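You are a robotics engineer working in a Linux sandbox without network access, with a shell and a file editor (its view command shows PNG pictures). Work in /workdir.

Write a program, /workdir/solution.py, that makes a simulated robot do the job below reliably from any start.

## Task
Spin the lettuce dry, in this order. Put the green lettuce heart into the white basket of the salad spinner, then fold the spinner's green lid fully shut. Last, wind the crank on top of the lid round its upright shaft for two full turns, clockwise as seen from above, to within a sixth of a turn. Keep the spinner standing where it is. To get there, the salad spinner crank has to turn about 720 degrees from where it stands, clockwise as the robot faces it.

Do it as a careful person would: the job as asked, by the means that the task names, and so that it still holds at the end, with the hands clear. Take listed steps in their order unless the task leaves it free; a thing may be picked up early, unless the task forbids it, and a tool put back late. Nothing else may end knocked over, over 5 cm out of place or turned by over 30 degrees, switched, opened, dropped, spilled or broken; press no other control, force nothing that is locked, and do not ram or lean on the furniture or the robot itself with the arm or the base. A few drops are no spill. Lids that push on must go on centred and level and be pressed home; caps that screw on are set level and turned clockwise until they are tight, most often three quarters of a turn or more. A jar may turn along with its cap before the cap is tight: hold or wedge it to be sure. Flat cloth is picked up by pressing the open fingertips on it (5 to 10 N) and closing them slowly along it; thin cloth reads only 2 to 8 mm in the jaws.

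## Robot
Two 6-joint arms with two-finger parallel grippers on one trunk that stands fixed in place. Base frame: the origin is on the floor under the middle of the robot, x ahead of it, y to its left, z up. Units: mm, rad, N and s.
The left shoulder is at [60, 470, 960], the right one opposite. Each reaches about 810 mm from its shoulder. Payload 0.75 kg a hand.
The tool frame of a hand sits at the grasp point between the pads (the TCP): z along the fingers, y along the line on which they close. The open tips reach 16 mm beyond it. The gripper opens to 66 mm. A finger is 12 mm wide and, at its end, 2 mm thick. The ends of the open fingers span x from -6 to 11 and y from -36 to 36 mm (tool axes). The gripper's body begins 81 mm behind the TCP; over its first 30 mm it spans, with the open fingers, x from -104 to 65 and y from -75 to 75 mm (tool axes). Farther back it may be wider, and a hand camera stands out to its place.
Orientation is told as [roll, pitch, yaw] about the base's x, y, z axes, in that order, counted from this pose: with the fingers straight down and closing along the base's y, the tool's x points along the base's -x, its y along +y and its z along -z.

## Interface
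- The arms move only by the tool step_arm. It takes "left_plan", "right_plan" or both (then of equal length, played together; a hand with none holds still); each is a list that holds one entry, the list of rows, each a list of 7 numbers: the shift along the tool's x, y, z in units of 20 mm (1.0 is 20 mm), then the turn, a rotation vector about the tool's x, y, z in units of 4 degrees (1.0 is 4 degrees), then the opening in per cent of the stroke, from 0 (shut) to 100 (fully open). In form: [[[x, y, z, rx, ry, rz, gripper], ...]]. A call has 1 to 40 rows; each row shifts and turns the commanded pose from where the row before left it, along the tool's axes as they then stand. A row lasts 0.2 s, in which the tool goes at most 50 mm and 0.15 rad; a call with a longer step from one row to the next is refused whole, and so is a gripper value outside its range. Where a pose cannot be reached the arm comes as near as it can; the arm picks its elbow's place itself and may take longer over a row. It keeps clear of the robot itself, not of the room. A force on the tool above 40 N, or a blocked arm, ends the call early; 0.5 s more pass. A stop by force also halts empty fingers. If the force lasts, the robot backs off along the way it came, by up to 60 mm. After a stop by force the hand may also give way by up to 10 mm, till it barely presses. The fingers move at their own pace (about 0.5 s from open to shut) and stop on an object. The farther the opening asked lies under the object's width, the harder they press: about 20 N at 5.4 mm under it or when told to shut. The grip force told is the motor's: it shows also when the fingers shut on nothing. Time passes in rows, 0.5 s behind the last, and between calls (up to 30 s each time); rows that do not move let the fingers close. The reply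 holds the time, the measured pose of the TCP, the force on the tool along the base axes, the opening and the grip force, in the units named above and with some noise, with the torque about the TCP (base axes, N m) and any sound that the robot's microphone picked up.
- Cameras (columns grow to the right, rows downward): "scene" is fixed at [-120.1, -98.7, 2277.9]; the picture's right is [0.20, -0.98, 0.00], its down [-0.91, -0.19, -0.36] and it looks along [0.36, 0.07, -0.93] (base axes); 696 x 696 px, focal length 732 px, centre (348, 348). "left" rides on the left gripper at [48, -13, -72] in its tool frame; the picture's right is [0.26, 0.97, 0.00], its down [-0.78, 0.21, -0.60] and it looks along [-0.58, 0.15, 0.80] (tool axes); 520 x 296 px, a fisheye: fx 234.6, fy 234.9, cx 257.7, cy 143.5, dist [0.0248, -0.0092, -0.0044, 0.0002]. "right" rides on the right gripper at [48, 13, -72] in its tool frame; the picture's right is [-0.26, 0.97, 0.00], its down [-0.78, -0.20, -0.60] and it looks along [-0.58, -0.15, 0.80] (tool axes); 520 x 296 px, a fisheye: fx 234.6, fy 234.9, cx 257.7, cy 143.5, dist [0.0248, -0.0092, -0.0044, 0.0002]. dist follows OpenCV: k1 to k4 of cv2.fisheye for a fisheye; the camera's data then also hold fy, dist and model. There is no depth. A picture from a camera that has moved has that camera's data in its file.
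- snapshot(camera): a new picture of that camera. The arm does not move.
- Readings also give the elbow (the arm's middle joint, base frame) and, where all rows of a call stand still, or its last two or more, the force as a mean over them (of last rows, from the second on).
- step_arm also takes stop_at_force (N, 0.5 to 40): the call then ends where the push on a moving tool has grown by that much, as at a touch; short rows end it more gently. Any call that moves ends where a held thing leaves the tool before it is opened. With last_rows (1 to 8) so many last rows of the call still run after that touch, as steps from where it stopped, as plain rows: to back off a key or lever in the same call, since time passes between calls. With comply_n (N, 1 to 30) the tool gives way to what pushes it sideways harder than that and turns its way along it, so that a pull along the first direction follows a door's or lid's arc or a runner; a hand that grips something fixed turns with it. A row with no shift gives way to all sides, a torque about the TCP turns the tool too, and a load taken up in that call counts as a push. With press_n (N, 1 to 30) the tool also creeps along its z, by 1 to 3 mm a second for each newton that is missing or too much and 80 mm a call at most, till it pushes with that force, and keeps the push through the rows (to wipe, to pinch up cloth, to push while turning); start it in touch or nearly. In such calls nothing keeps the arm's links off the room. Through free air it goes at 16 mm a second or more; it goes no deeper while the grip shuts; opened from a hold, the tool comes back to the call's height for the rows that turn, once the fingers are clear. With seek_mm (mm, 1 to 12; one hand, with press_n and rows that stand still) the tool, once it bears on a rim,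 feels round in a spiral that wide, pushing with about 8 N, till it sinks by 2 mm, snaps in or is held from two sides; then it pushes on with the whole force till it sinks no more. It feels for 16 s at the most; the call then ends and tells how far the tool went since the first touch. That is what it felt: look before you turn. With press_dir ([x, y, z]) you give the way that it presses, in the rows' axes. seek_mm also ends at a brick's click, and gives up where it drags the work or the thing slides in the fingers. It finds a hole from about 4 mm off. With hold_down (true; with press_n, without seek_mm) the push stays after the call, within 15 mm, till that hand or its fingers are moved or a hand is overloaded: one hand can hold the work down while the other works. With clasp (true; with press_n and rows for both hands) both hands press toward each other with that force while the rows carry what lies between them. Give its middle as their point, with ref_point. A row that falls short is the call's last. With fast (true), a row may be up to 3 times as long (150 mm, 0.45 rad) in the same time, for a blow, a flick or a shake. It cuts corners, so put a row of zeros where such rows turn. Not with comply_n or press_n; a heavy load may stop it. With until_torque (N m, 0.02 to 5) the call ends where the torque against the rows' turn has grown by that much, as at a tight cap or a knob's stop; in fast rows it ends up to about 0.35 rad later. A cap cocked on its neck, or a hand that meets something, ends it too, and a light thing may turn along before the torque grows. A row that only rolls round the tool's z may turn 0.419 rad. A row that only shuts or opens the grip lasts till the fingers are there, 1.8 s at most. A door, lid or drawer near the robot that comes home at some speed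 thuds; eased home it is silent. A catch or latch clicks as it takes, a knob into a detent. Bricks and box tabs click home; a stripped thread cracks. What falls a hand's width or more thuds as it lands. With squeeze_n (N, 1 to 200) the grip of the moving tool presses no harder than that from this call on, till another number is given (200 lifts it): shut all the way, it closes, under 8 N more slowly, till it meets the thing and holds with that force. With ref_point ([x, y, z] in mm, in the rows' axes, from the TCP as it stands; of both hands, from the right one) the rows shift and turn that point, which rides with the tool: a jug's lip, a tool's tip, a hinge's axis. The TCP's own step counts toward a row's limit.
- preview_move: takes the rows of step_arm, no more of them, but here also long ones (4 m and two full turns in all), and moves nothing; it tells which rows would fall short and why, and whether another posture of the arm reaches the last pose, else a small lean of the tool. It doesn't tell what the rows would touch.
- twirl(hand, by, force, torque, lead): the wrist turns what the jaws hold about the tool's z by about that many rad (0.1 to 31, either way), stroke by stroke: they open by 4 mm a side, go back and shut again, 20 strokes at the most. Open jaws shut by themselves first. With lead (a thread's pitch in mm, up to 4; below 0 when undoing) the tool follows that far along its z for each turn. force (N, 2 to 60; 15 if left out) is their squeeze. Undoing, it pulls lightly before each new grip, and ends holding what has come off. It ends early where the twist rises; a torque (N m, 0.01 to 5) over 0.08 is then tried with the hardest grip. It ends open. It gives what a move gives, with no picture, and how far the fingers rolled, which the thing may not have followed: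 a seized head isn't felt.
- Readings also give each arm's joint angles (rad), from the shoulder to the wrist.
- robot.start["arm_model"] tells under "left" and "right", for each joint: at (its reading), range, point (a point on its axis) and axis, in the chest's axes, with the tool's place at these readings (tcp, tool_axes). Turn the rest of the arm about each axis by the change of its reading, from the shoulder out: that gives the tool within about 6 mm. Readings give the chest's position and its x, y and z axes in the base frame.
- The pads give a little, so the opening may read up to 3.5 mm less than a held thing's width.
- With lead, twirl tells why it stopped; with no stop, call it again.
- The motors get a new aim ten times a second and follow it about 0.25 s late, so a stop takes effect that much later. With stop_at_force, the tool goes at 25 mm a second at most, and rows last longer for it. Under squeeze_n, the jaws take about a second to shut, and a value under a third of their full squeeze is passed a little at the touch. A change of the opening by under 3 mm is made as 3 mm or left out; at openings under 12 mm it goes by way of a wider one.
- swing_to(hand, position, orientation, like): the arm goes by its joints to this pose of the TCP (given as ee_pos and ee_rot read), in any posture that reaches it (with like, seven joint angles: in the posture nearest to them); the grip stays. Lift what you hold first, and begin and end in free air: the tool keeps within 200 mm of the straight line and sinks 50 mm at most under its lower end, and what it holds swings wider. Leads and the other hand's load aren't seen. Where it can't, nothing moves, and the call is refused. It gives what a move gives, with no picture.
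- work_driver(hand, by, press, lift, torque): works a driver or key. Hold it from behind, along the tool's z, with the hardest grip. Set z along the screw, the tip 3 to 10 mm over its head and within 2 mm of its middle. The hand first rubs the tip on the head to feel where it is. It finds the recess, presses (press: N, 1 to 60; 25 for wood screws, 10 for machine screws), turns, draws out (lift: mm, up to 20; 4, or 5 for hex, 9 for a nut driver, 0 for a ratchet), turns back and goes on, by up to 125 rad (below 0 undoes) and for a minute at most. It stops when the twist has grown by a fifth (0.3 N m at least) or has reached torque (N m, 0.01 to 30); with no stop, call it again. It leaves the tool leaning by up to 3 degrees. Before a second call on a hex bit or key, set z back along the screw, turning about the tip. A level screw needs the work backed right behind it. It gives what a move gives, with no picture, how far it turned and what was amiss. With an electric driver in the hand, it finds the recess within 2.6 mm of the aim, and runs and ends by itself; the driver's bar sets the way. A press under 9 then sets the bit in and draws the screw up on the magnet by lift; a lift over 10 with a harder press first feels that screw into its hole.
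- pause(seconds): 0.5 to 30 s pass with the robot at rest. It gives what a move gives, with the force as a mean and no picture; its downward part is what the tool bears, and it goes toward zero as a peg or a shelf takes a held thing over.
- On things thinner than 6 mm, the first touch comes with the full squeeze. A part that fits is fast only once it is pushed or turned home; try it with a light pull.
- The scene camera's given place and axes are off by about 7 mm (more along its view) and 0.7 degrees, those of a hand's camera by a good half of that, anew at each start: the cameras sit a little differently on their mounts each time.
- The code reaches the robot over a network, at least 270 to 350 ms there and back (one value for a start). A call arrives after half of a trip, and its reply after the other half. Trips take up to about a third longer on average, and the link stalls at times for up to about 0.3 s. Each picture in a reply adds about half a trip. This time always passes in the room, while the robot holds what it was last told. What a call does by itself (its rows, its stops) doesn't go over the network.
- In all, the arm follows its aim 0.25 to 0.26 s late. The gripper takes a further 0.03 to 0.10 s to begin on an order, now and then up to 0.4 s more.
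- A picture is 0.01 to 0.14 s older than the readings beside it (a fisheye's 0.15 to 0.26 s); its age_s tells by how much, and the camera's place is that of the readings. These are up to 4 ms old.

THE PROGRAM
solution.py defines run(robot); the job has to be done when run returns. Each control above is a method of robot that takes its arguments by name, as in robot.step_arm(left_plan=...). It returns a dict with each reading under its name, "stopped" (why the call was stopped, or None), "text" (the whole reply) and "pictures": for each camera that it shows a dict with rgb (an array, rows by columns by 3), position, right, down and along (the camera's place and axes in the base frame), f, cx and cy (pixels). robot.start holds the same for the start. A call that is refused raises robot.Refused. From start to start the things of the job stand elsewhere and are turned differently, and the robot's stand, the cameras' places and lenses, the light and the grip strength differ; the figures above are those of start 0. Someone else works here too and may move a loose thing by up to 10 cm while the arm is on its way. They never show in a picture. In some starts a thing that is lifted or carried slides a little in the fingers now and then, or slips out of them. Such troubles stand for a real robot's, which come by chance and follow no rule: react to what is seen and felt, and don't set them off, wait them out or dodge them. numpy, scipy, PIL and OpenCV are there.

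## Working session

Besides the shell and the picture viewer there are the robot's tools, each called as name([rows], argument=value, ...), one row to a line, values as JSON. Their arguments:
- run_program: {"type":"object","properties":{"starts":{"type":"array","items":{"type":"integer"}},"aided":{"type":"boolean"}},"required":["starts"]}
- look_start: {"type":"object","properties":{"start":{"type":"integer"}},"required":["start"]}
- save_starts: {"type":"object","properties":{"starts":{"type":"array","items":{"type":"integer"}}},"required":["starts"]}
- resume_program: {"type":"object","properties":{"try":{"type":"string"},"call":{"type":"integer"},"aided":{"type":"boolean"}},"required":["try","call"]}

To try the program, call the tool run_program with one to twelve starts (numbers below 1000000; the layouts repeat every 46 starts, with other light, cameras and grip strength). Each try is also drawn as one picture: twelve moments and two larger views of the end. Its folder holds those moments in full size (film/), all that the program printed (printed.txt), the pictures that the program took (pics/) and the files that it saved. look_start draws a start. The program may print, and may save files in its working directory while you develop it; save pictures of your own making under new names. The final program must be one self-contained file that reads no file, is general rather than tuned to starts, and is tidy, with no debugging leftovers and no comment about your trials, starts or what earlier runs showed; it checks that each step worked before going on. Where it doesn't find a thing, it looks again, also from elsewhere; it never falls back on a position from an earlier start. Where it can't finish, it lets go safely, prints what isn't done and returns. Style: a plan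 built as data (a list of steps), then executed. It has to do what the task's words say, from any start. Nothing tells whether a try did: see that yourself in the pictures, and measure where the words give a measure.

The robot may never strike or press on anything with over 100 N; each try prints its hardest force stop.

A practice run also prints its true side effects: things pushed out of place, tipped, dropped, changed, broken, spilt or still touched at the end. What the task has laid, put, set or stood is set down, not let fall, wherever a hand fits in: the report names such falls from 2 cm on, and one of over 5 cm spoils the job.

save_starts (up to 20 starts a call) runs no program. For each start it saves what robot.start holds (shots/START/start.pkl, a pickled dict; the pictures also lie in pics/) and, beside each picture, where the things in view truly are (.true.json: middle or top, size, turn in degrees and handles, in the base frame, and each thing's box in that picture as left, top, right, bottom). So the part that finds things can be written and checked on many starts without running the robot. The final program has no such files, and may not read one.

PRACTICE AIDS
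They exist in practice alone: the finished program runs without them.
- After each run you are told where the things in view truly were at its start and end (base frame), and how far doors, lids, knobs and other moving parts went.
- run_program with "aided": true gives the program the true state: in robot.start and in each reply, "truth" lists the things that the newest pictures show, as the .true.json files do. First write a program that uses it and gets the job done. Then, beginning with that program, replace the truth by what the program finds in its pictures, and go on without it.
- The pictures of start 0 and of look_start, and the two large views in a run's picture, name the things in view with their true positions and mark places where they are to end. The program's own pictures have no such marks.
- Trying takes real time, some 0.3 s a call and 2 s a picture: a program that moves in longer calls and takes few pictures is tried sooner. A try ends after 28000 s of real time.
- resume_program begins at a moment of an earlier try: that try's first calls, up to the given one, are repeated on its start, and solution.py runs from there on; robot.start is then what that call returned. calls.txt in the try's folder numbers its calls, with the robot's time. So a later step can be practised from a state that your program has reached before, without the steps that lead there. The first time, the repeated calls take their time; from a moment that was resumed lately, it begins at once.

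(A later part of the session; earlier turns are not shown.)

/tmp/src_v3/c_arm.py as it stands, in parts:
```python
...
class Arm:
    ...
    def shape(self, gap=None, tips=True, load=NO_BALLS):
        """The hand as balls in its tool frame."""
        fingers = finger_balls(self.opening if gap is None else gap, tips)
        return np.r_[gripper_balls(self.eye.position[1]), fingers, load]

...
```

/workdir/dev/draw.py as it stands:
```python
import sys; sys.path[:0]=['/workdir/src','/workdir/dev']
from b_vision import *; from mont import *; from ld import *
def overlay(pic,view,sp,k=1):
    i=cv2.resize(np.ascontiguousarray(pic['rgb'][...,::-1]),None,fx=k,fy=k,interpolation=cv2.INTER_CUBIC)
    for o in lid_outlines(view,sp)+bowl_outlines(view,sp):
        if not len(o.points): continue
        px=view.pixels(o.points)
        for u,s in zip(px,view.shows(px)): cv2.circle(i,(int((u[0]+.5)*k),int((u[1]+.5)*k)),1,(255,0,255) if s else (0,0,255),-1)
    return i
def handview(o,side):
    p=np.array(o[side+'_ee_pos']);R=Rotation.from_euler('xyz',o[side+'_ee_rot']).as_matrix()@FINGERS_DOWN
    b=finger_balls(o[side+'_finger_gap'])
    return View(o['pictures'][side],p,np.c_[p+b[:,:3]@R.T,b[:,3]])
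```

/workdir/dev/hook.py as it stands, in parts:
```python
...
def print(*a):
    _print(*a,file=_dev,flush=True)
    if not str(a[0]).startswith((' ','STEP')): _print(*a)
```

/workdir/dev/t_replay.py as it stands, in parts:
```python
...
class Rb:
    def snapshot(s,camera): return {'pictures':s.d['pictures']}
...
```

View /workdir/runs/020_start148/film.png

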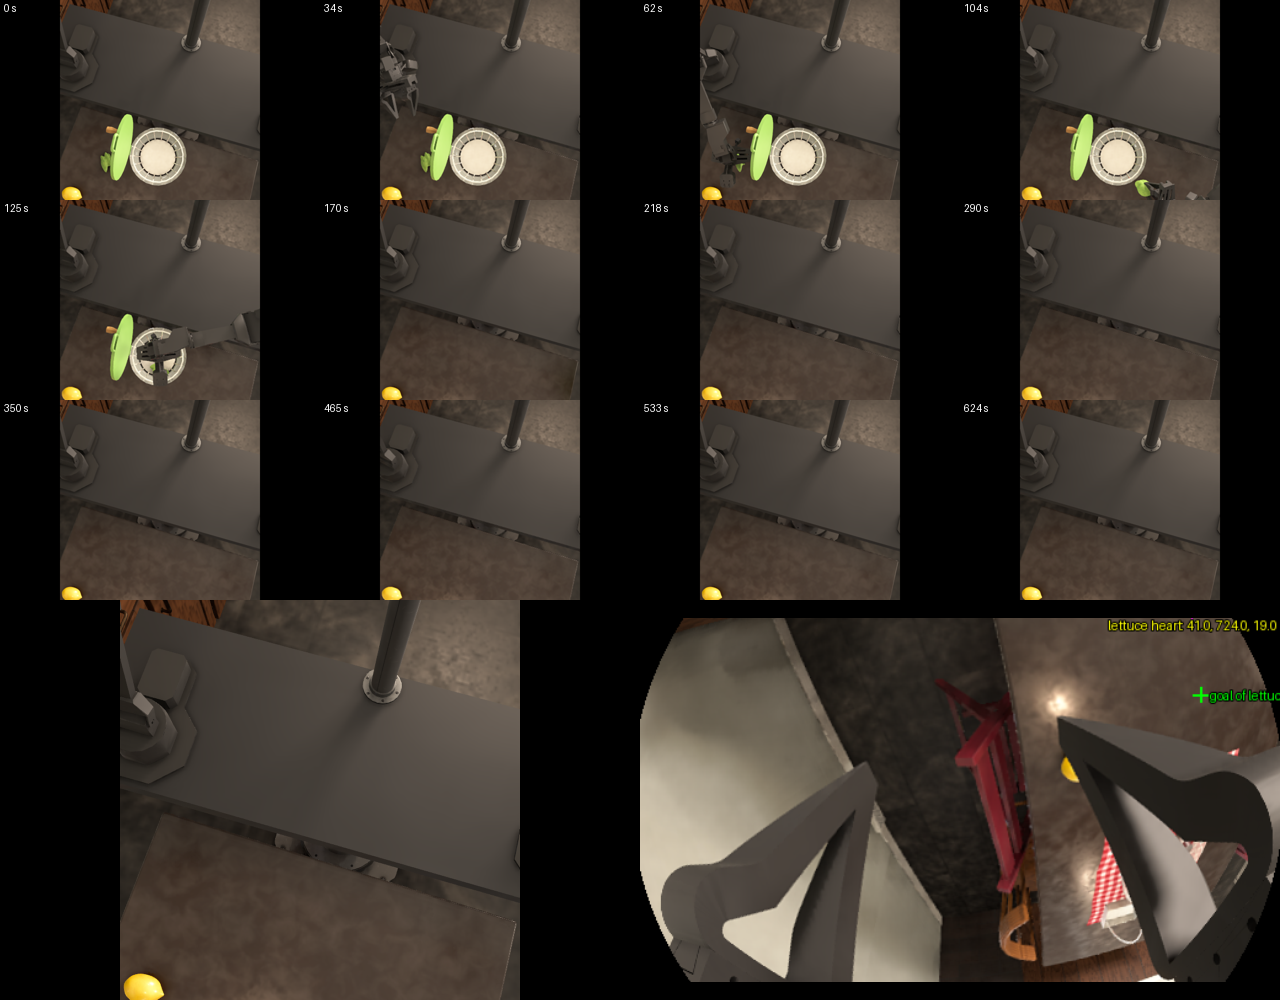

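```bash
cd /workdir && cut -c1-200 runs/020_start147/dev.txt | head -90
```

```text
STEP find the spinner
STEP find the lettuce
STEP share out the work between the hands
  room 17 right right
  seen right [ -0.1 -10.2   0.1] -0.2 [ 0.91  0.55 99.  ] 2 dq [ 0.4  0.4  0.2  2.   0.4 -0.5] [-0.6  0.2  1. ]
  seen right [-4.3 -0.9  0.1] 0.1 [  0.87   0.98 208.  ] 1 dq [ 0.1 -0.2  0.5  1.9  1.1 -0.8] [-2.   1.2  3.8]
  seen right [-0.6 -0.2 -0.1] -0.0 [  0.43   0.98 175.  ] 1 dq [ 0.2 -0.3  0.3  2.   1.2 -0.8] [-1.6  0.7  4.8]
STEP pick up the lettuce
  lettuce [ 345. -211.  768.] -162.0 [74. 46.] 26
  lettuce [ 351. -209.  768.] -162.0 [77. 46.] 6
  lettuce [ 351. -209.  768.] -162.0 [76. 45.] 1
STEP pass the lettuce to the hand that fits into the basket
STEP set the lettuce down in the basket
  seen right [ 0.3 -0.5 -0.4] 0.1 [ 0.25  0.9  42.  ] 1 dq [ 0.1 -0.5  0.4  1.9  1.3 -0.8] [-1.6  0.1  4.8]
STEP fold the lid shut
  lid right handle 18
  seen right [-0.5 -0.5 -0.2] 0.0 [  0.75   0.95 133.  ] 1 dq [-0.  -0.5  0.6  2.1  1.3 -0.7] [-1.5  0.2  4. ]
  seen right [-0.2 -0.1 -0. ] -0.0 [ 0.83  0.7  63.  ] 0 dq [ 0.1 -0.6  0.6  2.2  1.3 -0.6] [-1.4  0.4  4. ]
  pinch 7.4 [-1.3  0.6 -0.6]
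  fold 77.0 [ 1.1 -1.7  0.3] 7.0
  fold 56.0 [ 1.   0.3 -0.8] 6.8
  fold 38.0 [ 0.1 -0.5 -1.2] 6.8
  fold 20.0 [-2.1  0.3 -0.9] 6.6
  fold 4.0 [-3.3 -0.  -2.4] 6.4
  ! 47 ['heard: click']
  shut click 0 [-2.6  0.8 -3.6] 6.4
STEP wind the crank two turns clockwise
  ! 51 ['stopped in row 3 (right hand): the force on the tool passed its limit at 40 N (the readings are from after the stop); the commanded pose is now the measured one']
  ! 52 ['stopped in row 4 (right hand): the force on the tool passed its limit at 40 N (the readings are from after the stop); the commanded pose is now the measured one']
  ! 53 ['stopped in row 5 (right hand): the force on the tool passed its limit at 40 N (the readings are from after the stop); the commanded pose is now the measured one']
  ! 54 ['heard: click']
      lag -11.0 crank 0.9 h 259.0 [300.0, -67.0, 806.0] 146.0 est -166.0
  seen right [  1.7 -33.6  -0.3] 0.1 [ 0.59  0.   59.  ] 7 dq [ 0.2 -0.2  0.6  2.1  1.2 -0.6] [-1.9  0.3  4.5]
  crank -47.0 1.71
  wound 0.0 1.71
      lag -1.0 crank 0.9 h 120.0 [300.0, -67.0, 806.0] 146.0 est -166.0
  seen right [-1.1 -0.2  0. ] -0.0 [ 0.62  0.   36.  ] 1 dq [ 0.1 -0.1  0.6  2.2  1.2 -0.6] [-1.4  0.3  4.8]
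  crank -47.0 1.42
  wound 0.0 1.42
  stroke -250.0 -1 34
      lag -6.0 crank -54.6 h 41.0 [300.0, -67.0, 806.0] 146.0 est -166.0
  seen right [ 1.9 -0.2  0.1] -0.2 [ 0.52  0.   22.  ] 1 dq [ 0.1 -0.3  0.6  2.2  1.3 -0.6] [-1.2  0.4  4.6]
      lag -8.0 crank -107.3 h 39.0 [300.0, -67.0, 806.0] 146.0 est -166.0
  seen right [ 0.7 -0.6  0. ] -0.0 [ 0.39  0.   18.  ] 0 dq [ 0.1 -0.2  0.7  2.2  1.3 -0.6] [-1.2  0.4  4.6]
      lag -7.0 crank -156.2 h 41.0 [300.0, -67.0, 806.0] 146.0 est -166.0
  seen right [ 0.2 -2.5  0. ] -0.1 [ 0.72  0.   18.  ] 0 dq [ 0.2 -0.2  0.6  2.2  1.3 -0.5] [-1.2  0.4  4.6]
      lag -9.0 crank -208.1 h 42.0 [300.0, -67.0, 806.0] 146.0 est -166.0
  seen right [-1.1 -1.8  0.1] -0.1 [ 0.85  0.   22.  ] 1 dq [ 0.2 -0.2  0.6  2.2  1.2 -0.6] [-1.1  0.4  4.5]
      lag -9.0 crank -258.1 h 43.0 [300.0, -67.0, 806.0] 146.0 est -166.0
  seen right [-1.5  0.6  0. ] -0.1 [ 0.67  0.   20.  ] 0 dq [ 0.1 -0.2  0.5  2.2  1.2 -0.5] [-1.   0.5  4.5]
      lag -9.0 crank -258.5 h 115.0 [300.0, -67.0, 806.0] 146.0 est -167.0
  seen right [-0.1 -0.4 -0. ] -0.0 [ 0.85  0.   28.  ] 0 dq [ 0.1 -0.2  0.6  2.1  1.2 -0.5] [-1.   0.5  4.4]
  crank 56.0 1.43
  wound -257.0 1.43
      lag -2.0 crank -258.5 h 120.0 [300.0, -67.0, 806.0] 146.0 est -167.0
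  seen right [0.  0.5 0.3] -0.2 [ 0.65  0.   43.  ] 2 dq [ 0.1 -0.2  0.8  2.2  1.3 -0.5] [-0.4  0.7  4.1]
  crank 58.0 1.31
  wound -256.0 1.31
  stroke -173.0 1 34
      lag -6.0 crank -304.7 h 44.0 [300.0, -67.0, 806.0] 146.0 est -167.0
  seen right [ 0.8  0.5 -0.1] -0.1 [ 0.84  0.   32.  ] 1 dq [ 0.2 -0.3  0.8  2.   1.3 -0.5] [-0.3  0.8  4.1]
      lag -7.0 crank -348.5 h 43.0 [300.0, -67.0, 806.0] 146.0 est -167.0
  seen right [ 0.4  0.3 -0. ] -0.0 [ 0.58  0.   34.  ] 0 dq [ 0.2 -0.4  0.8  1.9  1.3 -0.5] [-0.3  0.8  4.2]
      lag -5.0 crank -390.7 h 43.0 [300.0, -67.0, 806.0] 146.0 est -167.0
  seen right [ 0.5  0.5 -0. ] -22.7 [ 0.87  0.   33.  ] 4 dq [ 0.3 -0.3  0.8  1.9  1.2 -0.5] [-0.3  0.8  4.2]
  ! 89 ['right hand out of reach, approached as far as the arm can: row 9 (row 9: joint 6 at its end (1 is at the shoulder); short by 4.0 mm and 0.07 rad)']
wind the crank two turns clockwise: right arm: out of reach
STEP find the spinner
STEP find the lettuce
STEP share out the work between the hands
STEP pick up the lettuce
STEP pass the lettuce to the hand that fits into the basket
STEP set the lettuce down in the basket
STEP fold the lid shut
STEP wind the crank two turns clockwise
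      lag 83.0 crank -450.5 h 219.0 [300.0, -67.0, 806.0] 146.0 est 169.0
  seen right [ -7.9 -12.5   0. ] -0.6 [ 0.71  0.   73.  ] 2 dq [ 0.3 -0.1  0.8  1.7  1.1 -0.6] [-0.4  0.7  4.7]
  crank -113.0 1.74
  wound -427.0 1.74
      lag 0.0 crank -450.5 h 116.0 [300.0, -67.0, 806.0] 146.0 est 168.0
  seen right [ 0.7  0.3 -0. ] 0.3 [ 0.8  0.  44. ] 0 dq [ 0.3 -0.1  0.8  1.7  1.2 -0.7] [-0.4  0.7  4.5]
  crank -111.0 1.41
  wound -424.0 1.41
  stroke -158.0 -1 34
      lag -9.0 crank -499.8 h 43.0 [300.0, -67.0, 806.0] 146.0 est 169.0
  seen right [-0.3 -0.2 -0. ] 0.0 [ 0.35  0.   18.  ] 1 dq [ 0.3 -0.2  0.7  1.8  1.2 -0.8] [-0.4  0.7  4.5]
      lag -10.0 crank -543.6 h 45.0 [300.0, -67.0, 806.0] 146.0 est 169.0
  seen right [-1.1 -0.7 -0. ] -0.1 [ 0.71  0.   17.  ] 1 dq [ 0.3 -0.2  0.7  1.8  1.1 -0.7] [-0.4  0.7  4.6]
      lag -13.0 crank -582.4 h 46.0 [300.0, -67.0, 806.0] 146.0 est 169.0
  seen right [ 0.4 -0.7 -0. ] 0.0 [ 0.8  0.  24. ] 0 dq [ 0.3 -0.2  0.6  1.8  1.1 -0.7] [-0.4  0.7  4.6]
```

```bash
cd /workdir && sed -n 54,68p runs/020_start148/calls.txt | cut -c1-150; cut -c1-260 runs/020_start147/moves.txt | awk '$1>=38 && $1<=58'; cat > solution.py <<'E'
import numpy as np
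def run(robot):
    for c in ('left','right','scene'):
        o=robot.snapshot(camera=c)
        for t in o['truth']:
            if 'salad' in t['name']: print(c,t['name'],t['centre'],t.get('now'),t.get('yaw'),t.get('tilt'),t.get('handles'))
    print({k:v for k,v in robot.start.items() if k.startswith(('left_','right_'))})
E
```

```text
54 140.4 s step_arm
55 141.9 s step_arm
56 144.2 s step_arm
57 147.2 s step_arm
58 149.6 s step_arm
59 151.8 s step_arm
60 154.1 s step_arm
61 156.1 s step_arm
62 157.5 s step_arm
63 159.8 s step_arm
64 161.3 s step_arm
65 162.3 s swing_to
66 165.8 s step_arm
67 166.9 s swing_to
68 170.1 s step_arm
38 truth e heart [333.0, -36.0, 774.0]    | spinner [303.0, -32.0, 806.0] -167.0 0  | ner lid 95.0   [[332.0, -161.0, 1139.0]] | r crank 0.6   [[294.0, -215.0, 994.0]]
39 t88.8 right step_arm n7 [ 322.3 -177.9 1162.4] miss [-1.6 -0.5  1.5] F[2.0, -0.9, 7.0] gap 32.8 []
40 t91.1 right step_arm n7 [ 321.8 -159.1 1142. ] miss [-1.1 -0.6  1.7] F[2.0, -0.5, 7.5] gap 32.8 []
41 t94.2 right step_arm n2 [ 321.6 -157.9 1139.6] miss [-1.3  0.6 -0.6] F[-0.1, -0.5, 4.1] gap 7.4 []
42 t96.5 right step_arm n7 [ 303.   -79.5 1131.8] miss [ 1.1 -1.7  0.3] F[-7.1, -11.9, -1.1] gap 7.0 []
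43 t98.8 right step_arm n7 [ 282.     7.5 1089.8] miss [ 1.   0.3 -0.8] F[-6.7, -15.3, -1.8] gap 6.8 []
44 t100.8 right step_arm n6 [ 267.    64.1 1031.3] miss [ 0.1 -0.5 -1.2] F[-7.4, -19.6, -1.5] gap 6.8 []
45 t102.9 right step_arm n6 [255.7 101.9 958.2] miss [-2.1  0.3 -0.9] F[-7.6, -23.7, 0.3] gap 6.6 []
46 t105.0 right step_arm n6 [251.3 114.4 886.7] miss [-3.3 -0.  -2.4] F[-4.8, -13.1, 0.7] gap 6.4 []
47 t107.4 right step_arm n7 [251.9 115.5 864.8] miss [-2.6  0.8 -3.6] F[-10.6, -33.2, -0.6] gap 6.4 ['heard: click']
48 t108.8 right step_arm n2 [251.6 116.8 865.3] miss [-2.9  2.1 -3. ] F[-3.7, -6.0, 3.1] gap 21.6 []
49 t111.1 right step_arm n7 [245.3 105.8 918.5] miss [-2.   0.8 -3.5] F[0.2, 6.6, -8.5] gap 21.6 []
50 t112.6 right step_arm n3 [244.9 105.  920.5] miss [-2.4  0.  -1.5] F[-3.2, 2.6, -9.5] gap 21.6 []
51 t114.2 right step_arm n17 [232.6 110.9 931.2] miss [ -57.8  147.5 -201.8] F[-10.4, -27.2, -5.2] gap 64.4 ['stopped in row 3 (right hand): the force on the tool passed its limit at 40 N (the readings are from after the stop); the commanded pose is now the me
52 t115.9 right step_arm n36 [232.6 106.4 936.1] miss [ -57.7  143.  -196.9] F[-8.7, -24.6, -4.4] gap 64.4 ['stopped in row 4 (right hand): the force on the tool passed its limit at 40 N (the readings are from after the stop); the commanded pose is now the mea
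53 t117.7 right step_arm n36 [230.9 105.3 944.6] miss [ -59.5  142.  -188.4] F[-9.7, -25.4, -6.1] gap 64.4 ['stopped in row 5 (right hand): the force on the tool passed its limit at 40 N (the readings are from after the stop); the commanded pose is now the mea
54 t125.5 right step_arm n34 [ 293.   -40.1 1132.5] miss [ 2.6 -3.4 -0.5] F[-11.7, -15.9, -11.2] gap 65.6 ['heard: click']
55 truth e heart [317.0, -94.0, 774.0]    | spinner [300.0, -67.0, 806.0] 146.0 0  | ner lid -0.0   [[382.0, 56.0, 866.0]] | r crank 0.9   [[263.0, -34.0, 923.0]] |  basket 2.6   
56 t127.6 right swing_to n0 [ 293.   -38.2 1127.1] miss [ 2.6 -1.5 -5.9] F[0.9, -0.2, 5.3] gap 65.6 []
57 t135.2 right step_arm n33 [248.5 -26.5 992.8] miss [-0.6  0.4 -1.5] F[1.0, 2.5, 6.8] gap 65.6 []
58 truth e heart [317.0, -94.0, 774.0]    | spinner [300.0, -67.0, 806.0] 146.0 0  | ner lid -0.0   [[382.0, 56.0, 866.0]] | r crank 0.9   [[263.0, -34.0, 923.0]] |  basket 2.6   
```

resume_program(try="020_start148", call=60, aided=true)

```text
start 148: the program ran to its end; ended at 156 s after 3 calls; force stops 0; side effects: salad spinner lid is still touched; picture: runs/021_start148/film.png
truly, at the start (base frame, mm): lettuce heart middle [404.0, -215.0, 766.0]; salad spinner middle [324.0, -12.0, 806.0], turned -175.0 degrees; salad spinner lid middle [334.0, -135.0, 1001.0], turned to 95.0 degrees (shut 0.0, open 95.0); salad spinner crank middle [300.0, -180.0, 996.0], turned to 0.0 degrees (shut 0.0, open 360.0)
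truly, at the end (base frame, mm): lettuce heart middle [370.0, 37.0, 775.0]; salad spinner middle [319.0, 18.0, 806.0], turned -174.0 degrees; salad spinner lid middle [321.0, -6.0, 962.0], turned to 45.5 degrees (shut 0.0, open 95.0); salad spinner crank middle [287.0, -42.0, 990.0], turned to 0.2 degrees (shut 0.0, open 360.0); salad spinner basket middle [318.0, 26.0, 774.0], turned to 0.7 degrees (shut 0.0, open 360.0)
truly, parts that move: salad spinner lid turns from 0 (shut) to 95 (open) degrees: 95 at the start, 45.5 to 95 on the way, 45.5 at the end; salad spinner crank turns from 0 (shut) to 360 (open) degrees: 0 at the start, 0 to 0.2 on the way, 0.2 at the end; salad spinner basket turns from 0 (shut) to 360 (open) degrees: 0.1 at the start, 0.1 to 0.7 on the way, 0.7 at the end
left salad spinner [319.0, 18.0, 806.0] None -174.0 0 None
left salad spinner lid [321.0, -6.0, 962.0] 45.6 None None [[311.0, 92.0, 1058.0]]
left salad spinner crank [287.0, -42.0, 990.0] 0.2 None None [[276.0, -51.0, 998.0]]
left salad spinner basket [318.0, 26.0, 774.0] 0.6 None None None
right salad spinner [319.0, 18.0, 806.0] None -174.0 0 None
right salad spinner lid [321.0, -6.0, 962.0] 45.5 None None [[311.0, 92.0, 1058.0]]
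right salad spinner crank [287.0, -42.0, 990.0] 0.2 None None [[276.0, -51.0, 998.0]]
right salad spinner basket [318.0, 26.0, 774.0] 0.6 None None None
scene salad spinner [319.0, 18.0, 806.0] None -174.0 0 None
scene salad spinner lid [321.0, -6.0, 962.0] 45.5 None None [[311.0, 92.0, 1058.0]]
scene salad spinner crank [287.0, -42.0, 990.0] 0.2 None None [[276.0, -51.0, 998.0]]
scene salad spinner basket [318.0, 26.0, 774.0] 0.7 None None None
{'left_ee_pos': [310.3, 85.8, 1053.0], 'left_ee_rot': [-1.154, -0.084, 0.215], 'left_ft_force': [5.3, -19.2, 8.3], 'left_torque': [-3.34, -0.91, 0.58], 'left_finger_gap': 4.9, 'left_finger_force': 9.3, 'left_joint angles': [0.791, -0.126, 0.0, 2.15, 1.536, 0.48, -0.284], 'left_elbow': [75.0, 455.0, 1264.7], 'right_ee_pos': [299.8, -473.0, 1164.9], 'right_ee_rot': [-0.023, -0.029, 0.063], 'right_ft_force': [2.1, 0.5, 0.7], 'right_torque': [0.03, 0.03, -0.01], 'right_finger_gap': 66.0, 'right_finger_force': 0.1, 'right_joint angles': [0.005, -0.354, 0.0, 1.576, -0.023, 1.89, -0.065], 'right_elbow': [12.0, -470.0, 1261.9]}
```

```bash
cd /workdir && ls runs/021_start148/pics runs/021_start148/film; python3 - <<'E'
import cv2,glob,numpy as np
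fs=sorted(glob.glob('/workdir/runs/021_start148/pics/*.png')); print(fs)
ims=[cv2.imread(f) for f in fs]
l=[i for i,f in zip(ims,fs) if 'left' in f][-1]; s=[i for i,f in zip(ims,fs) if 'scene' in f][-1]
l=cv2.resize(l,None,fx=2.2,fy=2.2,interpolation=cv2.INTER_CUBIC); s=cv2.resize(s,(l.shape[0],l.shape[0]))
cv2.imwrite('/tmp/a.png',np.hstack([l,s]))
E
python3 dev/showlog.py 2>&1 | tail -3; cat dev/showlog.py
```

```text
runs/021_start148/film:
00_0s.png
01_12s.png
02_34s.png
03_53s.png
04_70s.png
05_83s.png
06_89s.png
07_104s.png
08_117s.png
09_133s.png
10_150s.png
11_156s.png

runs/021_start148/pics:
081_left.json
081_left.png
082_right.json
082_right.png
083_scene.json
083_scene.png
['/workdir/runs/021_start148/pics/081_left.png', '/workdir/runs/021_start148/pics/082_right.png', '/workdir/runs/021_start148/pics/083_scene.png']
    run=sys.argv[1]; log=pickle.load(open(run+'/log.pkl','rb'))
        ~~~~~~~~^^^
IndexError: list index out of range
import sys,pickle; sys.path[:0]=['/workdir/src','/workdir/dev']
from draw import *
run=sys.argv[1]; log=pickle.load(open(run+'/log.pkl','rb'))
sel=[int(a) for a in sys.argv[2:]]
ims=[]
for d in log:
    for cam,p in d['pictures'].items():
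        if sel and d['n'] not in sel: continue
        if not sel and cam=='scene': continue
        i=np.ascontiguousarray(p['rgb'][...,::-1]).copy()
        cv2.putText(i,f"{d['n']} {cam}",(5,20),0,0.6,(0,0,255),2); ims.append(i)
cv2.imwrite('/tmp/log.png',mont(ims,3))
print([(d['n'],list(d['pictures'])) for d in log])
```

View /tmp/a.png

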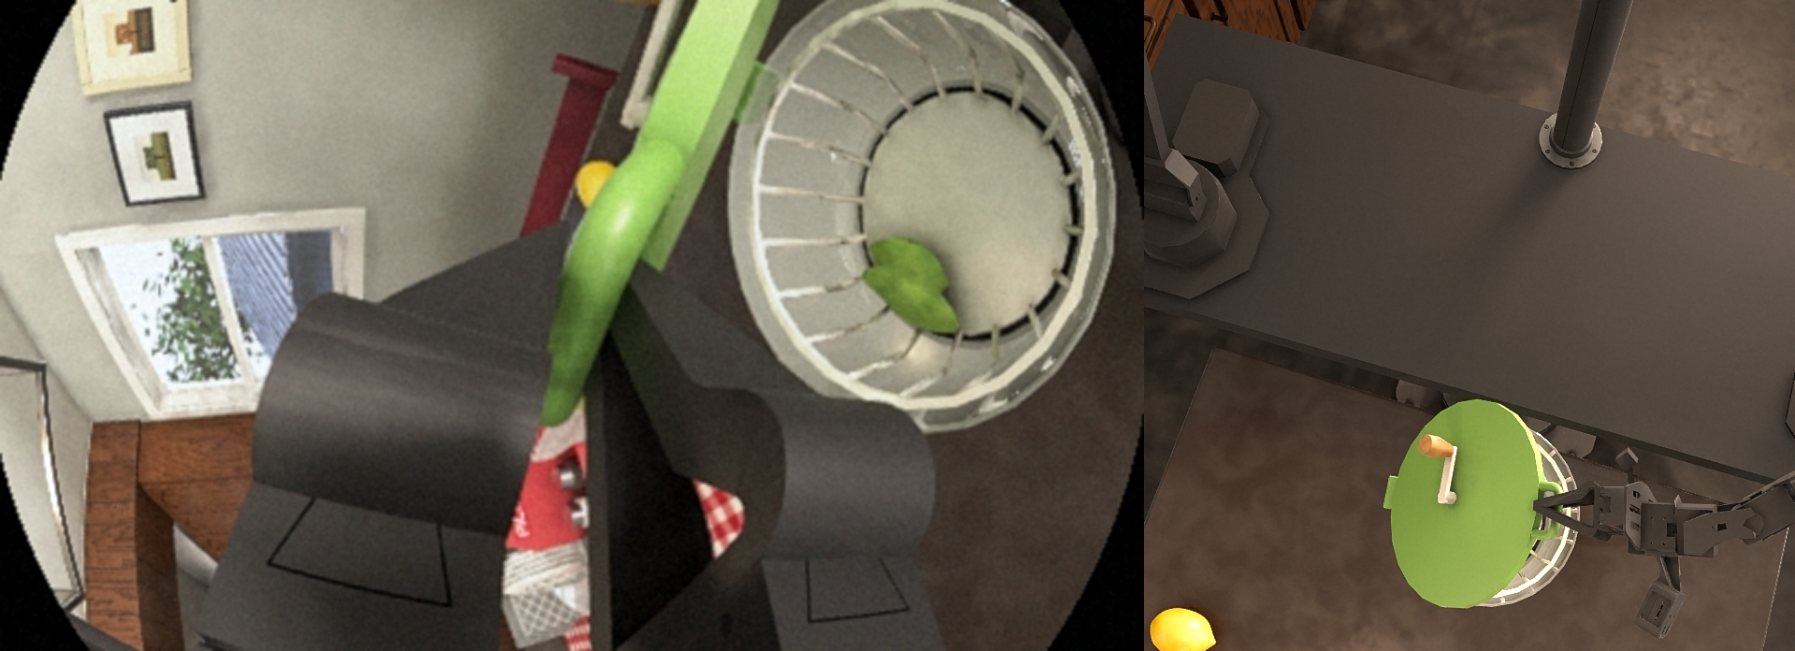

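resume_program(try="020_start148", call=57, aided=true)

```text
start 148: the program ran to its end; ended at 149 s after 3 calls; force stops 0; side effects: salad spinner lid is still touched; picture: runs/022_start148/film.png
truly, at the start (base frame, mm): lettuce heart middle [404.0, -215.0, 766.0]; salad spinner middle [324.0, -12.0, 806.0], turned -175.0 degrees; salad spinner lid middle [334.0, -135.0, 1001.0], turned to 95.0 degrees (shut 0.0, open 95.0); salad spinner crank middle [300.0, -180.0, 996.0], turned to 0.0 degrees (shut 0.0, open 360.0)
truly, at the end (base frame, mm): lettuce heart middle [372.0, 15.0, 776.0]; salad spinner middle [323.0, -12.0, 806.0], turned -175.0 degrees; salad spinner lid middle [334.0, -131.0, 1001.0], turned to 93.0 degrees (shut 0.0, open 95.0); salad spinner crank middle [300.0, -176.0, 997.0], turned to 0.1 degrees (shut 0.0, open 360.0); salad spinner basket middle [323.0, -4.0, 774.0], turned to 0.3 degrees (shut 0.0, open 360.0)
truly, parts that move: salad spinner lid turns from 0 (shut) to 95 (open) degrees: 95 at the start, 93 to 95 on the way, 93 at the end; salad spinner crank turns from 0 (shut) to 360 (open) degrees: 0 at the start, 0 to 0.1 on the way, 0.1 at the end; salad spinner basket turns from 0 (shut) to 360 (open) degrees: 0.1 at the start, 0.1 to 0.3 on the way, 0.3 at the end
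left salad spinner [323.0, -12.0, 806.0] None -175.0 0 None
left salad spinner lid [334.0, -130.0, 1001.0] 93.0 None None [[335.0, -134.0, 1139.0]]
left salad spinner crank [300.0, -176.0, 997.0] 0.1 None None [[289.0, -188.0, 997.0]]
left salad spinner basket [323.0, -4.0, 774.0] 0.3 None None None
right salad spinner [323.0, -12.0, 806.0] None -175.0 0 None
right salad spinner lid [334.0, -131.0, 1001.0] 93.0 None None [[335.0, -134.0, 1139.0]]
right salad spinner crank [300.0, -176.0, 997.0] 0.1 None None [[289.0, -188.0, 997.0]]
right salad spinner basket [323.0, -4.0, 774.0] 0.3 None None None
scene salad spinner [323.0, -12.0, 806.0] None -175.0 0 None
scene salad spinner lid [334.0, -131.0, 1001.0] 93.0 None None [[335.0, -134.0, 1139.0]]
scene salad spinner crank [300.0, -176.0, 997.0] 0.1 None None [[289.0, -188.0, 997.0]]
scene salad spinner basket [323.0, -4.0, 774.0] 0.3 None None None
{'left_ee_pos': [331.3, -143.2, 1142.5], 'left_ee_rot': [-0.969, -0.105, 0.166], 'left_ft_force': [2.0, -2.0, 3.8], 'left_mean force': [-2.15, 5.66, 0.05], 'left_torque': [0.2, -0.03, -0.27], 'left_finger_gap': 5.7, 'left_finger_force': 9.5, 'left_joint angles': [1.096, 0.611, 0.0, 0.677, 0.251, 0.909, 1.152], 'left_elbow': [161.0, 273.9, 1172.0], 'right_ee_pos': [299.9, -472.7, 1164.8], 'right_ee_rot': [-0.023, -0.028, 0.063], 'right_ft_force': [2.8, 0.6, 0.1], 'right_mean force': [2.71, -0.11, 0.75], 'right_torque': [0.0, -0.01, 0.02], 'right_finger_gap': 66.0, 'right_finger_force': 0.1, 'right_joint angles': [0.005, -0.353, 0.0, 1.576, -0.023, 1.89, -0.065], 'right_elbow': [11.9, -470.0, 1262.0]}
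```

resume_program(try="020_start148", call=64, aided=true)

```text
start 148: the program ran to its end; ended at 163 s after 3 calls; force stops 1, the hardest at 40 N; side effects: salad spinner lid is still touched; picture: runs/023_start148/film.png
truly, at the start (base frame, mm): lettuce heart middle [404.0, -215.0, 766.0]; salad spinner middle [324.0, -12.0, 806.0], turned -175.0 degrees; salad spinner lid middle [334.0, -135.0, 1001.0], turned to 95.0 degrees (shut 0.0, open 95.0); salad spinner crank middle [300.0, -180.0, 996.0], turned to 0.0 degrees (shut 0.0, open 360.0)
truly, at the end (base frame, mm): lettuce heart middle [360.0, 92.0, 777.0]; salad spinner middle [308.0, 75.0, 808.0], turned -175.0 degrees; salad spinner lid middle [309.0, 59.0, 957.0], turned to 41.7 degrees (shut 0.0, open 95.0); salad spinner crank middle [274.0, 27.0, 988.0], turned to 0.3 degrees (shut 0.0, open 360.0); salad spinner basket middle [307.0, 83.0, 775.0], turned to 0.8 degrees (shut 0.0, open 360.0)
truly, parts that move: salad spinner lid turns from 0 (shut) to 95 (open) degrees: 95 at the start, 37.5 to 95 on the way, 41.7 at the end; salad spinner crank turns from 0 (shut) to 360 (open) degrees: 0 at the start, 0 to 0.3 on the way, 0.3 at the end; salad spinner basket turns from 0 (shut) to 360 (open) degrees: 0.6 at the start, 0.6 to 0.8 on the way, 0.8 at the end
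left salad spinner [308.0, 75.0, 808.0] None -175.0 1 None
left salad spinner lid [309.0, 59.0, 957.0] 41.5 None None [[299.0, 166.0, 1044.0]]
left salad spinner crank [274.0, 27.0, 988.0] 0.3 None None [[263.0, 18.0, 996.0]]
left salad spinner basket [307.0, 83.0, 775.0] 0.8 None None None
right salad spinner [308.0, 75.0, 808.0] None -175.0 1 None
right salad spinner lid [309.0, 59.0, 957.0] 41.6 None None [[299.0, 166.0, 1044.0]]
right salad spinner crank [274.0, 27.0, 988.0] 0.3 None None [[263.0, 18.0, 997.0]]
right salad spinner basket [307.0, 83.0, 775.0] 0.8 None None None
scene salad spinner [308.0, 75.0, 808.0] None -175.0 1 None
scene salad spinner lid [309.0, 59.0, 957.0] 41.6 None None [[299.0, 166.0, 1045.0]]
scene salad spinner crank [274.0, 27.0, 988.0] 0.3 None None [[263.0, 18.0, 997.0]]
scene salad spinner basket [307.0, 83.0, 775.0] 0.8 None None None
{'left_ee_pos': [297.6, 157.4, 1045.1], 'left_ee_rot': [-1.263, -0.054, 0.213], 'left_ft_force': [2.3, -7.2, -13.3], 'left_mean force': [3.46, -8.38, -12.7], 'left_torque': [-0.27, 0.02, 0.1], 'left_finger_gap': 22.6, 'left_finger_force': 0.6, 'left_joint angles': [0.579, -0.269, 0.0, 2.4, 1.738, 0.73, -0.56], 'left_elbow': [42.0, 481.9, 1265.0], 'right_ee_pos': [299.8, -472.9, 1164.6], 'right_ee_rot': [-0.023, -0.029, 0.061], 'right_ft_force': [3.1, 1.2, 3.0], 'right_mean force': [3.11, 0.58, 3.72], 'right_torque': [-0.01, 0.26, -0.01], 'right_finger_gap': 66.0, 'right_finger_force': 0.1, 'right_joint angles': [0.005, -0.354, 0.0, 1.578, -0.023, 1.888, -0.065], 'right_elbow': [11.9, -470.0, 1262.0]}
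```

resume_program(try="020_start147", call=47, aided=true)

```text
start 147: the program ran to its end; ended at 109 s after 3 calls; force stops 0; side effects: salad spinner lid is still touched; picture: runs/024_start147/film.png
truly, at the start (base frame, mm): lettuce heart middle [354.0, -215.0, 766.0]; salad spinner middle [303.0, -32.0, 806.0], turned -167.0 degrees; salad spinner lid middle [330.0, -152.0, 1001.0], turned to 95.0 degrees (shut 0.0, open 95.0); salad spinner crank middle [303.0, -202.0, 995.0], turned to 0.6 degrees (shut 0.0, open 360.0)
truly, at the end (base frame, mm): salad spinner middle [301.0, -32.0, 806.0], turned -166.0 degrees; salad spinner lid middle [299.0, -22.0, 870.0], turned to -0.0 degrees (shut 0.0, open 95.0); salad spinner crank middle [263.0, -33.0, 912.0], turned to 0.7 degrees (shut 0.0, open 360.0); salad spinner basket middle [299.0, -24.0, 774.0], turned to 2.2 degrees (shut 0.0, open 360.0)
truly, parts that move: salad spinner lid turns from 0 (shut) to 95 (open) degrees: 95 at the start, -0 to 95 on the way, -0 at the end; salad spinner crank turns from 0 (shut) to 360 (open) degrees: 0.6 at the start, 0.6 to 0.8 on the way, 0.7 at the end; salad spinner basket turns from 0 (shut) to 360 (open) degrees: 1.7 at the start, 1.7 to 2.3 on the way, 2.2 at the end
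left salad spinner [301.0, -32.0, 806.0] None -166.0 0 None
left salad spinner lid [299.0, -22.0, 870.0] -0.0 None None [[265.0, 112.0, 866.0]]
left salad spinner crank [263.0, -33.0, 912.0] 0.8 None None [[251.0, -37.0, 923.0]]
left salad spinner basket [299.0, -24.0, 774.0] 2.3 None None None
right salad spinner [301.0, -32.0, 806.0] None -166.0 0 None
right salad spinner lid [299.0, -22.0, 870.0] -0.0 None None [[265.0, 112.0, 866.0]]
right salad spinner crank [263.0, -33.0, 912.0] 0.8 None None [[251.0, -37.0, 923.0]]
right salad spinner basket [299.0, -24.0, 774.0] 2.3 None None None
scene salad spinner [301.0, -32.0, 806.0] None -166.0 0 None
scene salad spinner lid [299.0, -22.0, 870.0] -0.0 None None [[265.0, 112.0, 866.0]]
scene salad spinner crank [263.0, -33.0, 912.0] 0.7 None None [[251.0, -37.0, 923.0]]
scene salad spinner basket [299.0, -24.0, 774.0] 2.2 None None None
{'left_ee_pos': [299.9, 469.5, 1158.3], 'left_ee_rot': [0.002, 0.011, 0.002], 'left_ft_force': [-0.1, -0.1, -0.2], 'left_torque': [0.03, 0.03, -0.02], 'left_finger_gap': 66.0, 'left_finger_force': 0.0, 'left_joint angles': [0.003, -0.335, 0.0, 1.583, -0.003, 1.904, 0.003], 'left_elbow': [17.9, 469.9, 1263.1], 'right_ee_pos': [261.3, 119.2, 864.1], 'right_ee_rot': [0.106, -0.218, 0.246], 'right_ft_force': [-10.8, -32.6, 0.1], 'right_torque': [0.41, -0.03, 0.26], 'right_finger_gap': 6.4, 'right_finger_force': 19.6, 'right_joint angles': [1.285, 0.981, 0.0, 0.654, -0.136, 1.306, 1.049], 'right_elbow': [140.1, -198.9, 1077.0]}
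```

resume_program(try="020_start147", call=50, aided=true)

```text
start 147: the program ran to its end; ended at 114 s after 3 calls; force stops 0; side effects: none; picture: runs/025_start147/film.png
truly, at the start (base frame, mm): lettuce heart middle [354.0, -215.0, 766.0]; salad spinner middle [303.0, -32.0, 806.0], turned -167.0 degrees; salad spinner lid middle [330.0, -152.0, 1001.0], turned to 95.0 degrees (shut 0.0, open 95.0); salad spinner crank middle [303.0, -202.0, 995.0], turned to 0.6 degrees (shut 0.0, open 360.0)
truly, at the end (base frame, mm): lettuce heart middle [328.0, -36.0, 774.0]; salad spinner middle [298.0, -35.0, 806.0], turned -163.0 degrees; salad spinner lid middle [296.0, -27.0, 897.0], turned to 12.3 degrees (shut 0.0, open 95.0); salad spinner crank middle [263.0, -49.0, 938.0], turned to 0.8 degrees (shut 0.0, open 360.0); salad spinner basket middle [296.0, -27.0, 774.0], turned to 2.3 degrees (shut 0.0, open 360.0)
truly, parts that move: salad spinner lid turns from 0 (shut) to 95 (open) degrees: 95 at the start, -0 to 95 on the way, 12.3 at the end; salad spinner crank turns from 0 (shut) to 360 (open) degrees: 0.6 at the start, 0.6 to 0.8 on the way, 0.8 at the end; salad spinner basket turns from 0 (shut) to 360 (open) degrees: 2.3 at the start, 2.3 to 2.3 on the way, 2.3 at the end
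left salad spinner [298.0, -35.0, 806.0] None -163.0 0 None
left salad spinner lid [296.0, -27.0, 896.0] 12.1 None None [[257.0, 103.0, 922.0]]
left salad spinner crank [263.0, -49.0, 937.0] 0.8 None None [[252.0, -55.0, 948.0]]
left salad spinner basket [296.0, -27.0, 774.0] 2.3 None None None
right salad spinner [298.0, -35.0, 806.0] None -163.0 0 None
right salad spinner lid [296.0, -27.0, 897.0] 12.2 None None [[257.0, 103.0, 923.0]]
right salad spinner crank [263.0, -49.0, 938.0] 0.8 None None [[252.0, -55.0, 949.0]]
right salad spinner basket [296.0, -27.0, 774.0] 2.3 None None None
scene salad spinner [298.0, -35.0, 806.0] None -163.0 0 None
scene salad spinner lid [296.0, -27.0, 897.0] 12.3 None None [[257.0, 103.0, 923.0]]
scene salad spinner crank [263.0, -49.0, 938.0] 0.8 None None [[252.0, -55.0, 949.0]]
scene salad spinner basket [296.0, -27.0, 774.0] 2.3 None None None
{'left_ee_pos': [299.9, 469.5, 1158.3], 'left_ee_rot': [0.002, 0.011, 0.002], 'left_ft_force': [-0.1, -0.1, -0.2], 'left_mean force': [0.25, 0.3, -0.05], 'left_torque': [-0.01, -0.02, -0.03], 'left_finger_gap': 66.0, 'left_finger_force': 0.1, 'left_joint angles': [0.003, -0.335, 0.0, 1.583, -0.003, 1.904, 0.003], 'left_elbow': [18.0, 470.0, 1262.8], 'right_ee_pos': [254.4, 108.9, 920.0], 'right_ee_rot': [0.108, -0.218, 0.234], 'right_ft_force': [-3.3, 2.6, -10.4], 'right_mean force': [-2.85, 3.66, -8.98], 'right_torque': [0.29, -0.2, 0.0], 'right_finger_gap': 21.6, 'right_finger_force': 0.0, 'right_joint angles': [1.29, 0.888, 0.0, 0.648, -0.134, 1.405, 1.052], 'right_elbow': [135.0, -210.1, 1103.1]}
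```

```bash
cd /workdir && cut -c1-200 runs/020_start148/moves.txt | awk '$1>=52 && $1<=58'; cat > dev/showres.py <<'E'
import cv2,glob,numpy as np,sys
rows=[]
for a in sys.argv[1:]:
    run,cam=a.split(':'); fs=sorted(glob.glob(f'/workdir/runs/{run}/pics/*.png'))
    l=cv2.imread([f for f in fs if cam in f][-1]); s=cv2.imread([f for f in fs if 'scene' in f][-1])
    l=cv2.resize(l,None,fx=1.5,fy=1.5,interpolation=cv2.INTER_CUBIC); s=cv2.resize(s,(l.shape[0],l.shape[0]),interpolation=cv2.INTER_AREA)
    r=np.hstack([l,s]); r=(255*(r/255.)**.7).astype(np.uint8); cv2.putText(r,run,(5,25),0,.8,(0,0,255),2); rows.append(r)
cv2.imwrite('/tmp/a.png',np.vstack(rows))
E
ls runs | tail -5; python3 dev/showres.py 022_start148:left 023_start148:left 024_start147:right 025_start147:right
```

```text
52 t137.6 left step_arm n15 [ 316.3  -76.4 1178.7] miss [ 0.1  0.3 -4.3] F[-9.7, 16.2, -9.8] gap 32.0 []
53 truth e heart [372.0, 15.0, 776.0]    | spinner [324.0, -12.0, 806.0] -175.0 0  | ner lid 95.0   [[335.0, -144.0, 1139.0]] | r crank 0.0   [[289.0, -192.0, 995.0]] |  basket 0.1   
54 t140.4 left step_arm n7 [ 322.2 -115.7 1149.1] miss [-2.2 -2.  -6.5] F[-9.7, 20.6, -10.7] gap 32.0 []
55 t141.9 left step_arm n3 [ 327.9 -112.  1153.6] miss [ 3.5  1.6 -2. ] F[-12.1, 21.1, -11.7] gap 32.0 []
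56 t144.2 left step_arm n7 [ 329.5 -136.1 1138.5] miss [ 0.3 -0.1 -0.9] F[-9.0, 20.5, -7.1] gap 32.0 []
57 t147.2 left step_arm n2 [ 330.  -138.6 1133.3] miss [ 0.9 -2.7 -6. ] F[2.0, -2.6, 3.1] gap 5.7 []
58 t149.6 left step_arm n7 [ 321.9  -56.2 1121.4] miss [ 0.   0.5 -3.3] F[11.1, -18.8, 4.3] gap 5.7 []
021_start148
022_start148
023_start148
024_start147
025_start147
```

View /tmp/a.png

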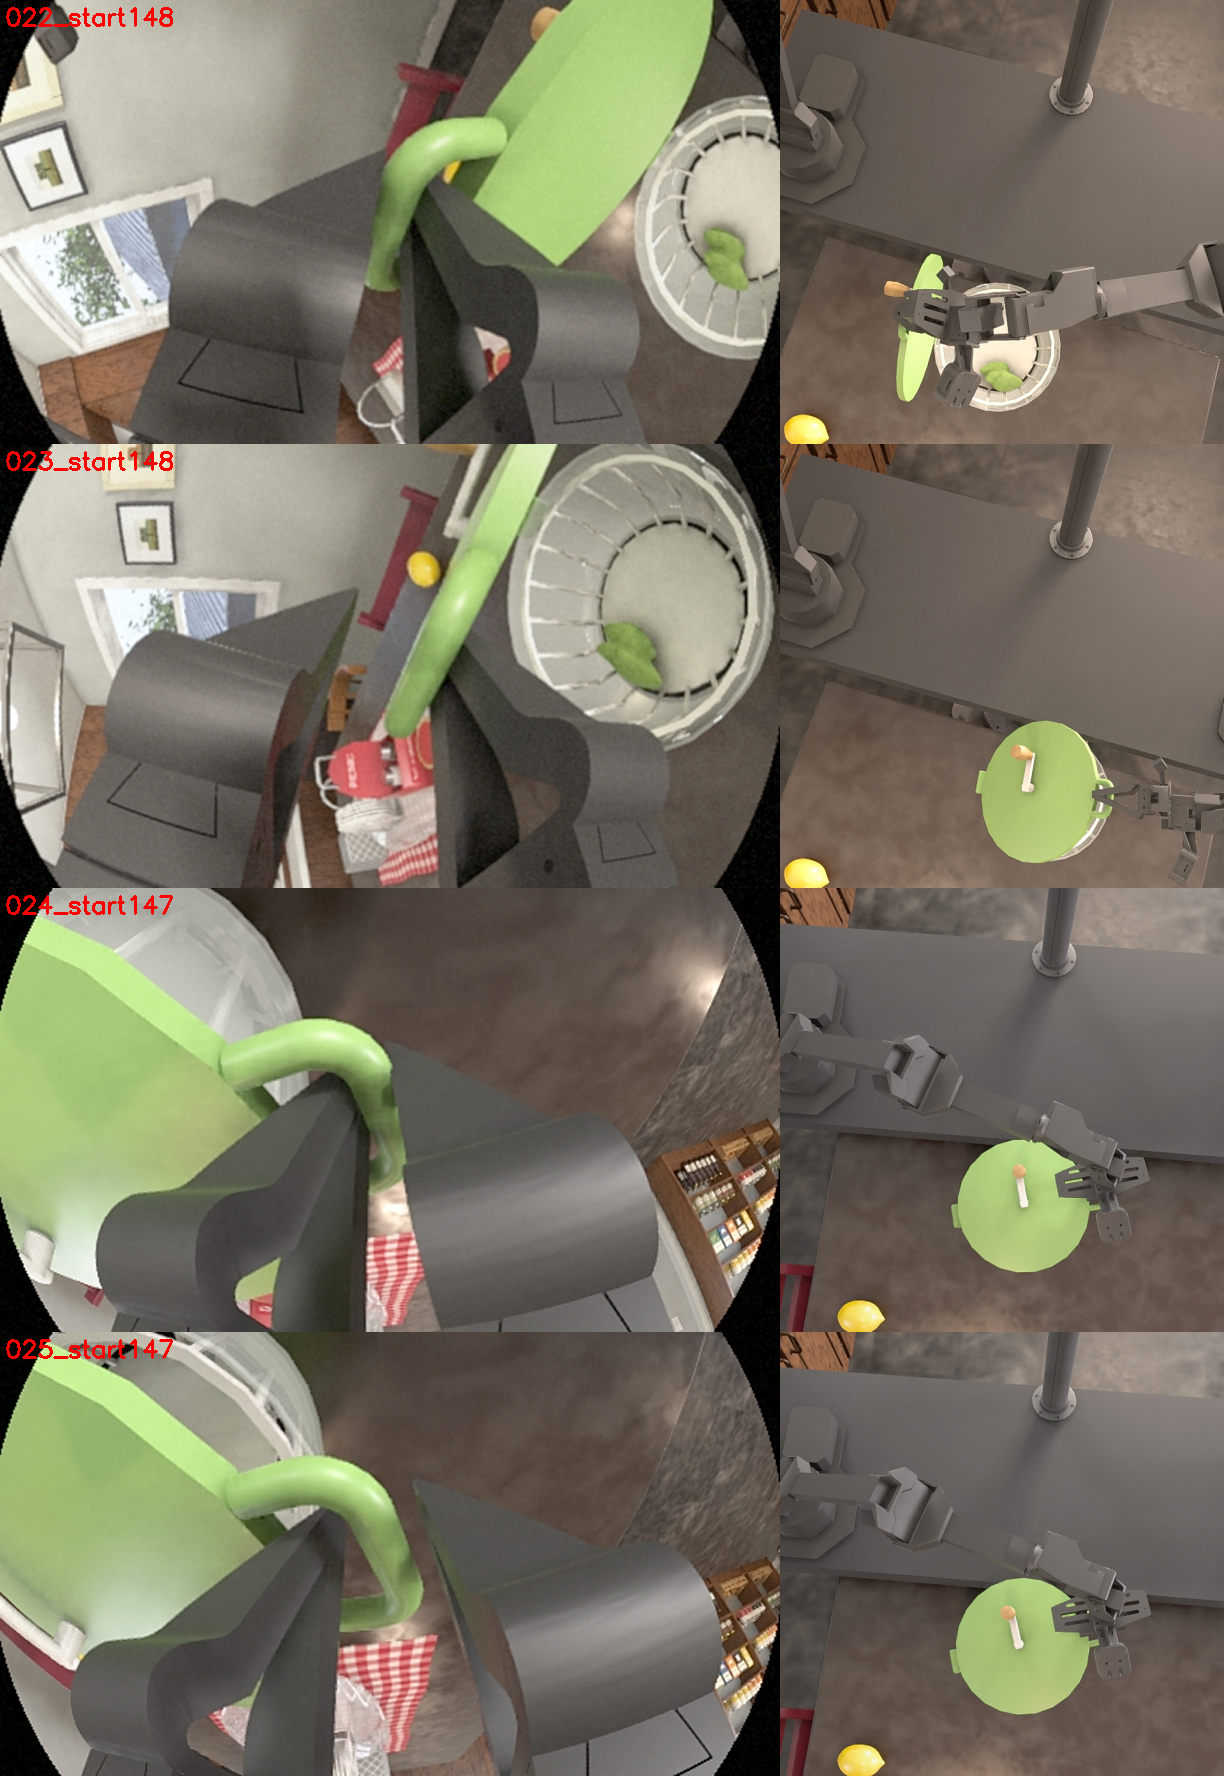

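```bash
cd /workdir && cat dev/draw.py; cat dev/foldonly.py; cat runs/024_start147/pics/*right.json; ls runs/024_start147/pics; python3 - <<'E'
import cv2,glob,numpy as np
rows=[]
for run,cam in (('024_start147','right'),('025_start147','right'),('021_start148','left'),('023_start148','left')):
    l=cv2.imread(glob.glob(f'/workdir/runs/{run}/pics/*{cam}.png')[-1])[20:200,150:350]
    l=cv2.resize(l,None,fx=4,fy=4,interpolation=cv2.INTER_CUBIC); rows.append((255*(l/255.)**.55).astype(np.uint8))
cv2.imwrite('/tmp/a.png',np.vstack([np.hstack(rows[:2]),np.hstack(rows[2:])]))
E
```

```text
import sys; sys.path[:0]=['/workdir/src','/workdir/dev']
from b_vision import *; from mont import *; from ld import *
def overlay(pic,view,sp,k=1):
    i=cv2.resize(np.ascontiguousarray(pic['rgb'][...,::-1]),None,fx=k,fy=k,interpolation=cv2.INTER_CUBIC)
    for o in lid_outlines(view,sp)+bowl_outlines(view,sp):
        if not len(o.points): continue
        px=view.pixels(o.points)
        for u,s in zip(px,view.shows(px)): cv2.circle(i,(int((u[0]+.5)*k),int((u[1]+.5)*k)),1,(255,0,255) if s else (0,0,255),-1)
    return i
def handview(o,side):
    p=np.array(o[side+'_ee_pos']);R=Rotation.from_euler('xyz',o[side+'_ee_rot']).as_matrix()@FINGERS_DOWN
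    b=finger_balls(o[side+'_finger_gap'])
    return View(o['pictures'][side],p,np.c_[p+b[:,:3]@R.T,b[:,3]])

import os
_s=int(os.getcwd().split('start')[-1])
VARIANT=_VARIANT
LID_SQUEEZE=_SQUEEZE
def _skip(j): j.lettuce_is_in=True
PLAN[:]=[PLAN[0],Step('skip',_skip,LOOK),PLAN[6]]
_send=Arm.send
def _send2(s,p,o):
    r=_send(s,p,o)
    if s.opening==0: s.look()
    return r
Arm.send=_send2
{"position": [198.1, 108.9, 925.1], "right": [-0.0142, 0.9876, 0.1567], "down": [0.6791, -0.1054, 0.7264], "along": [0.7339, 0.1167, -0.6692], "f": 234.6, "cx": 257.7, "cy": 143.5, "fy": 234.9, "dist": [0.0248, -0.0092, -0.0044, 0.0002], "model": "fisheye", "age_s": 0.218}065_left.json
065_left.png
066_right.json
066_right.png
067_scene.json
067_scene.png
```

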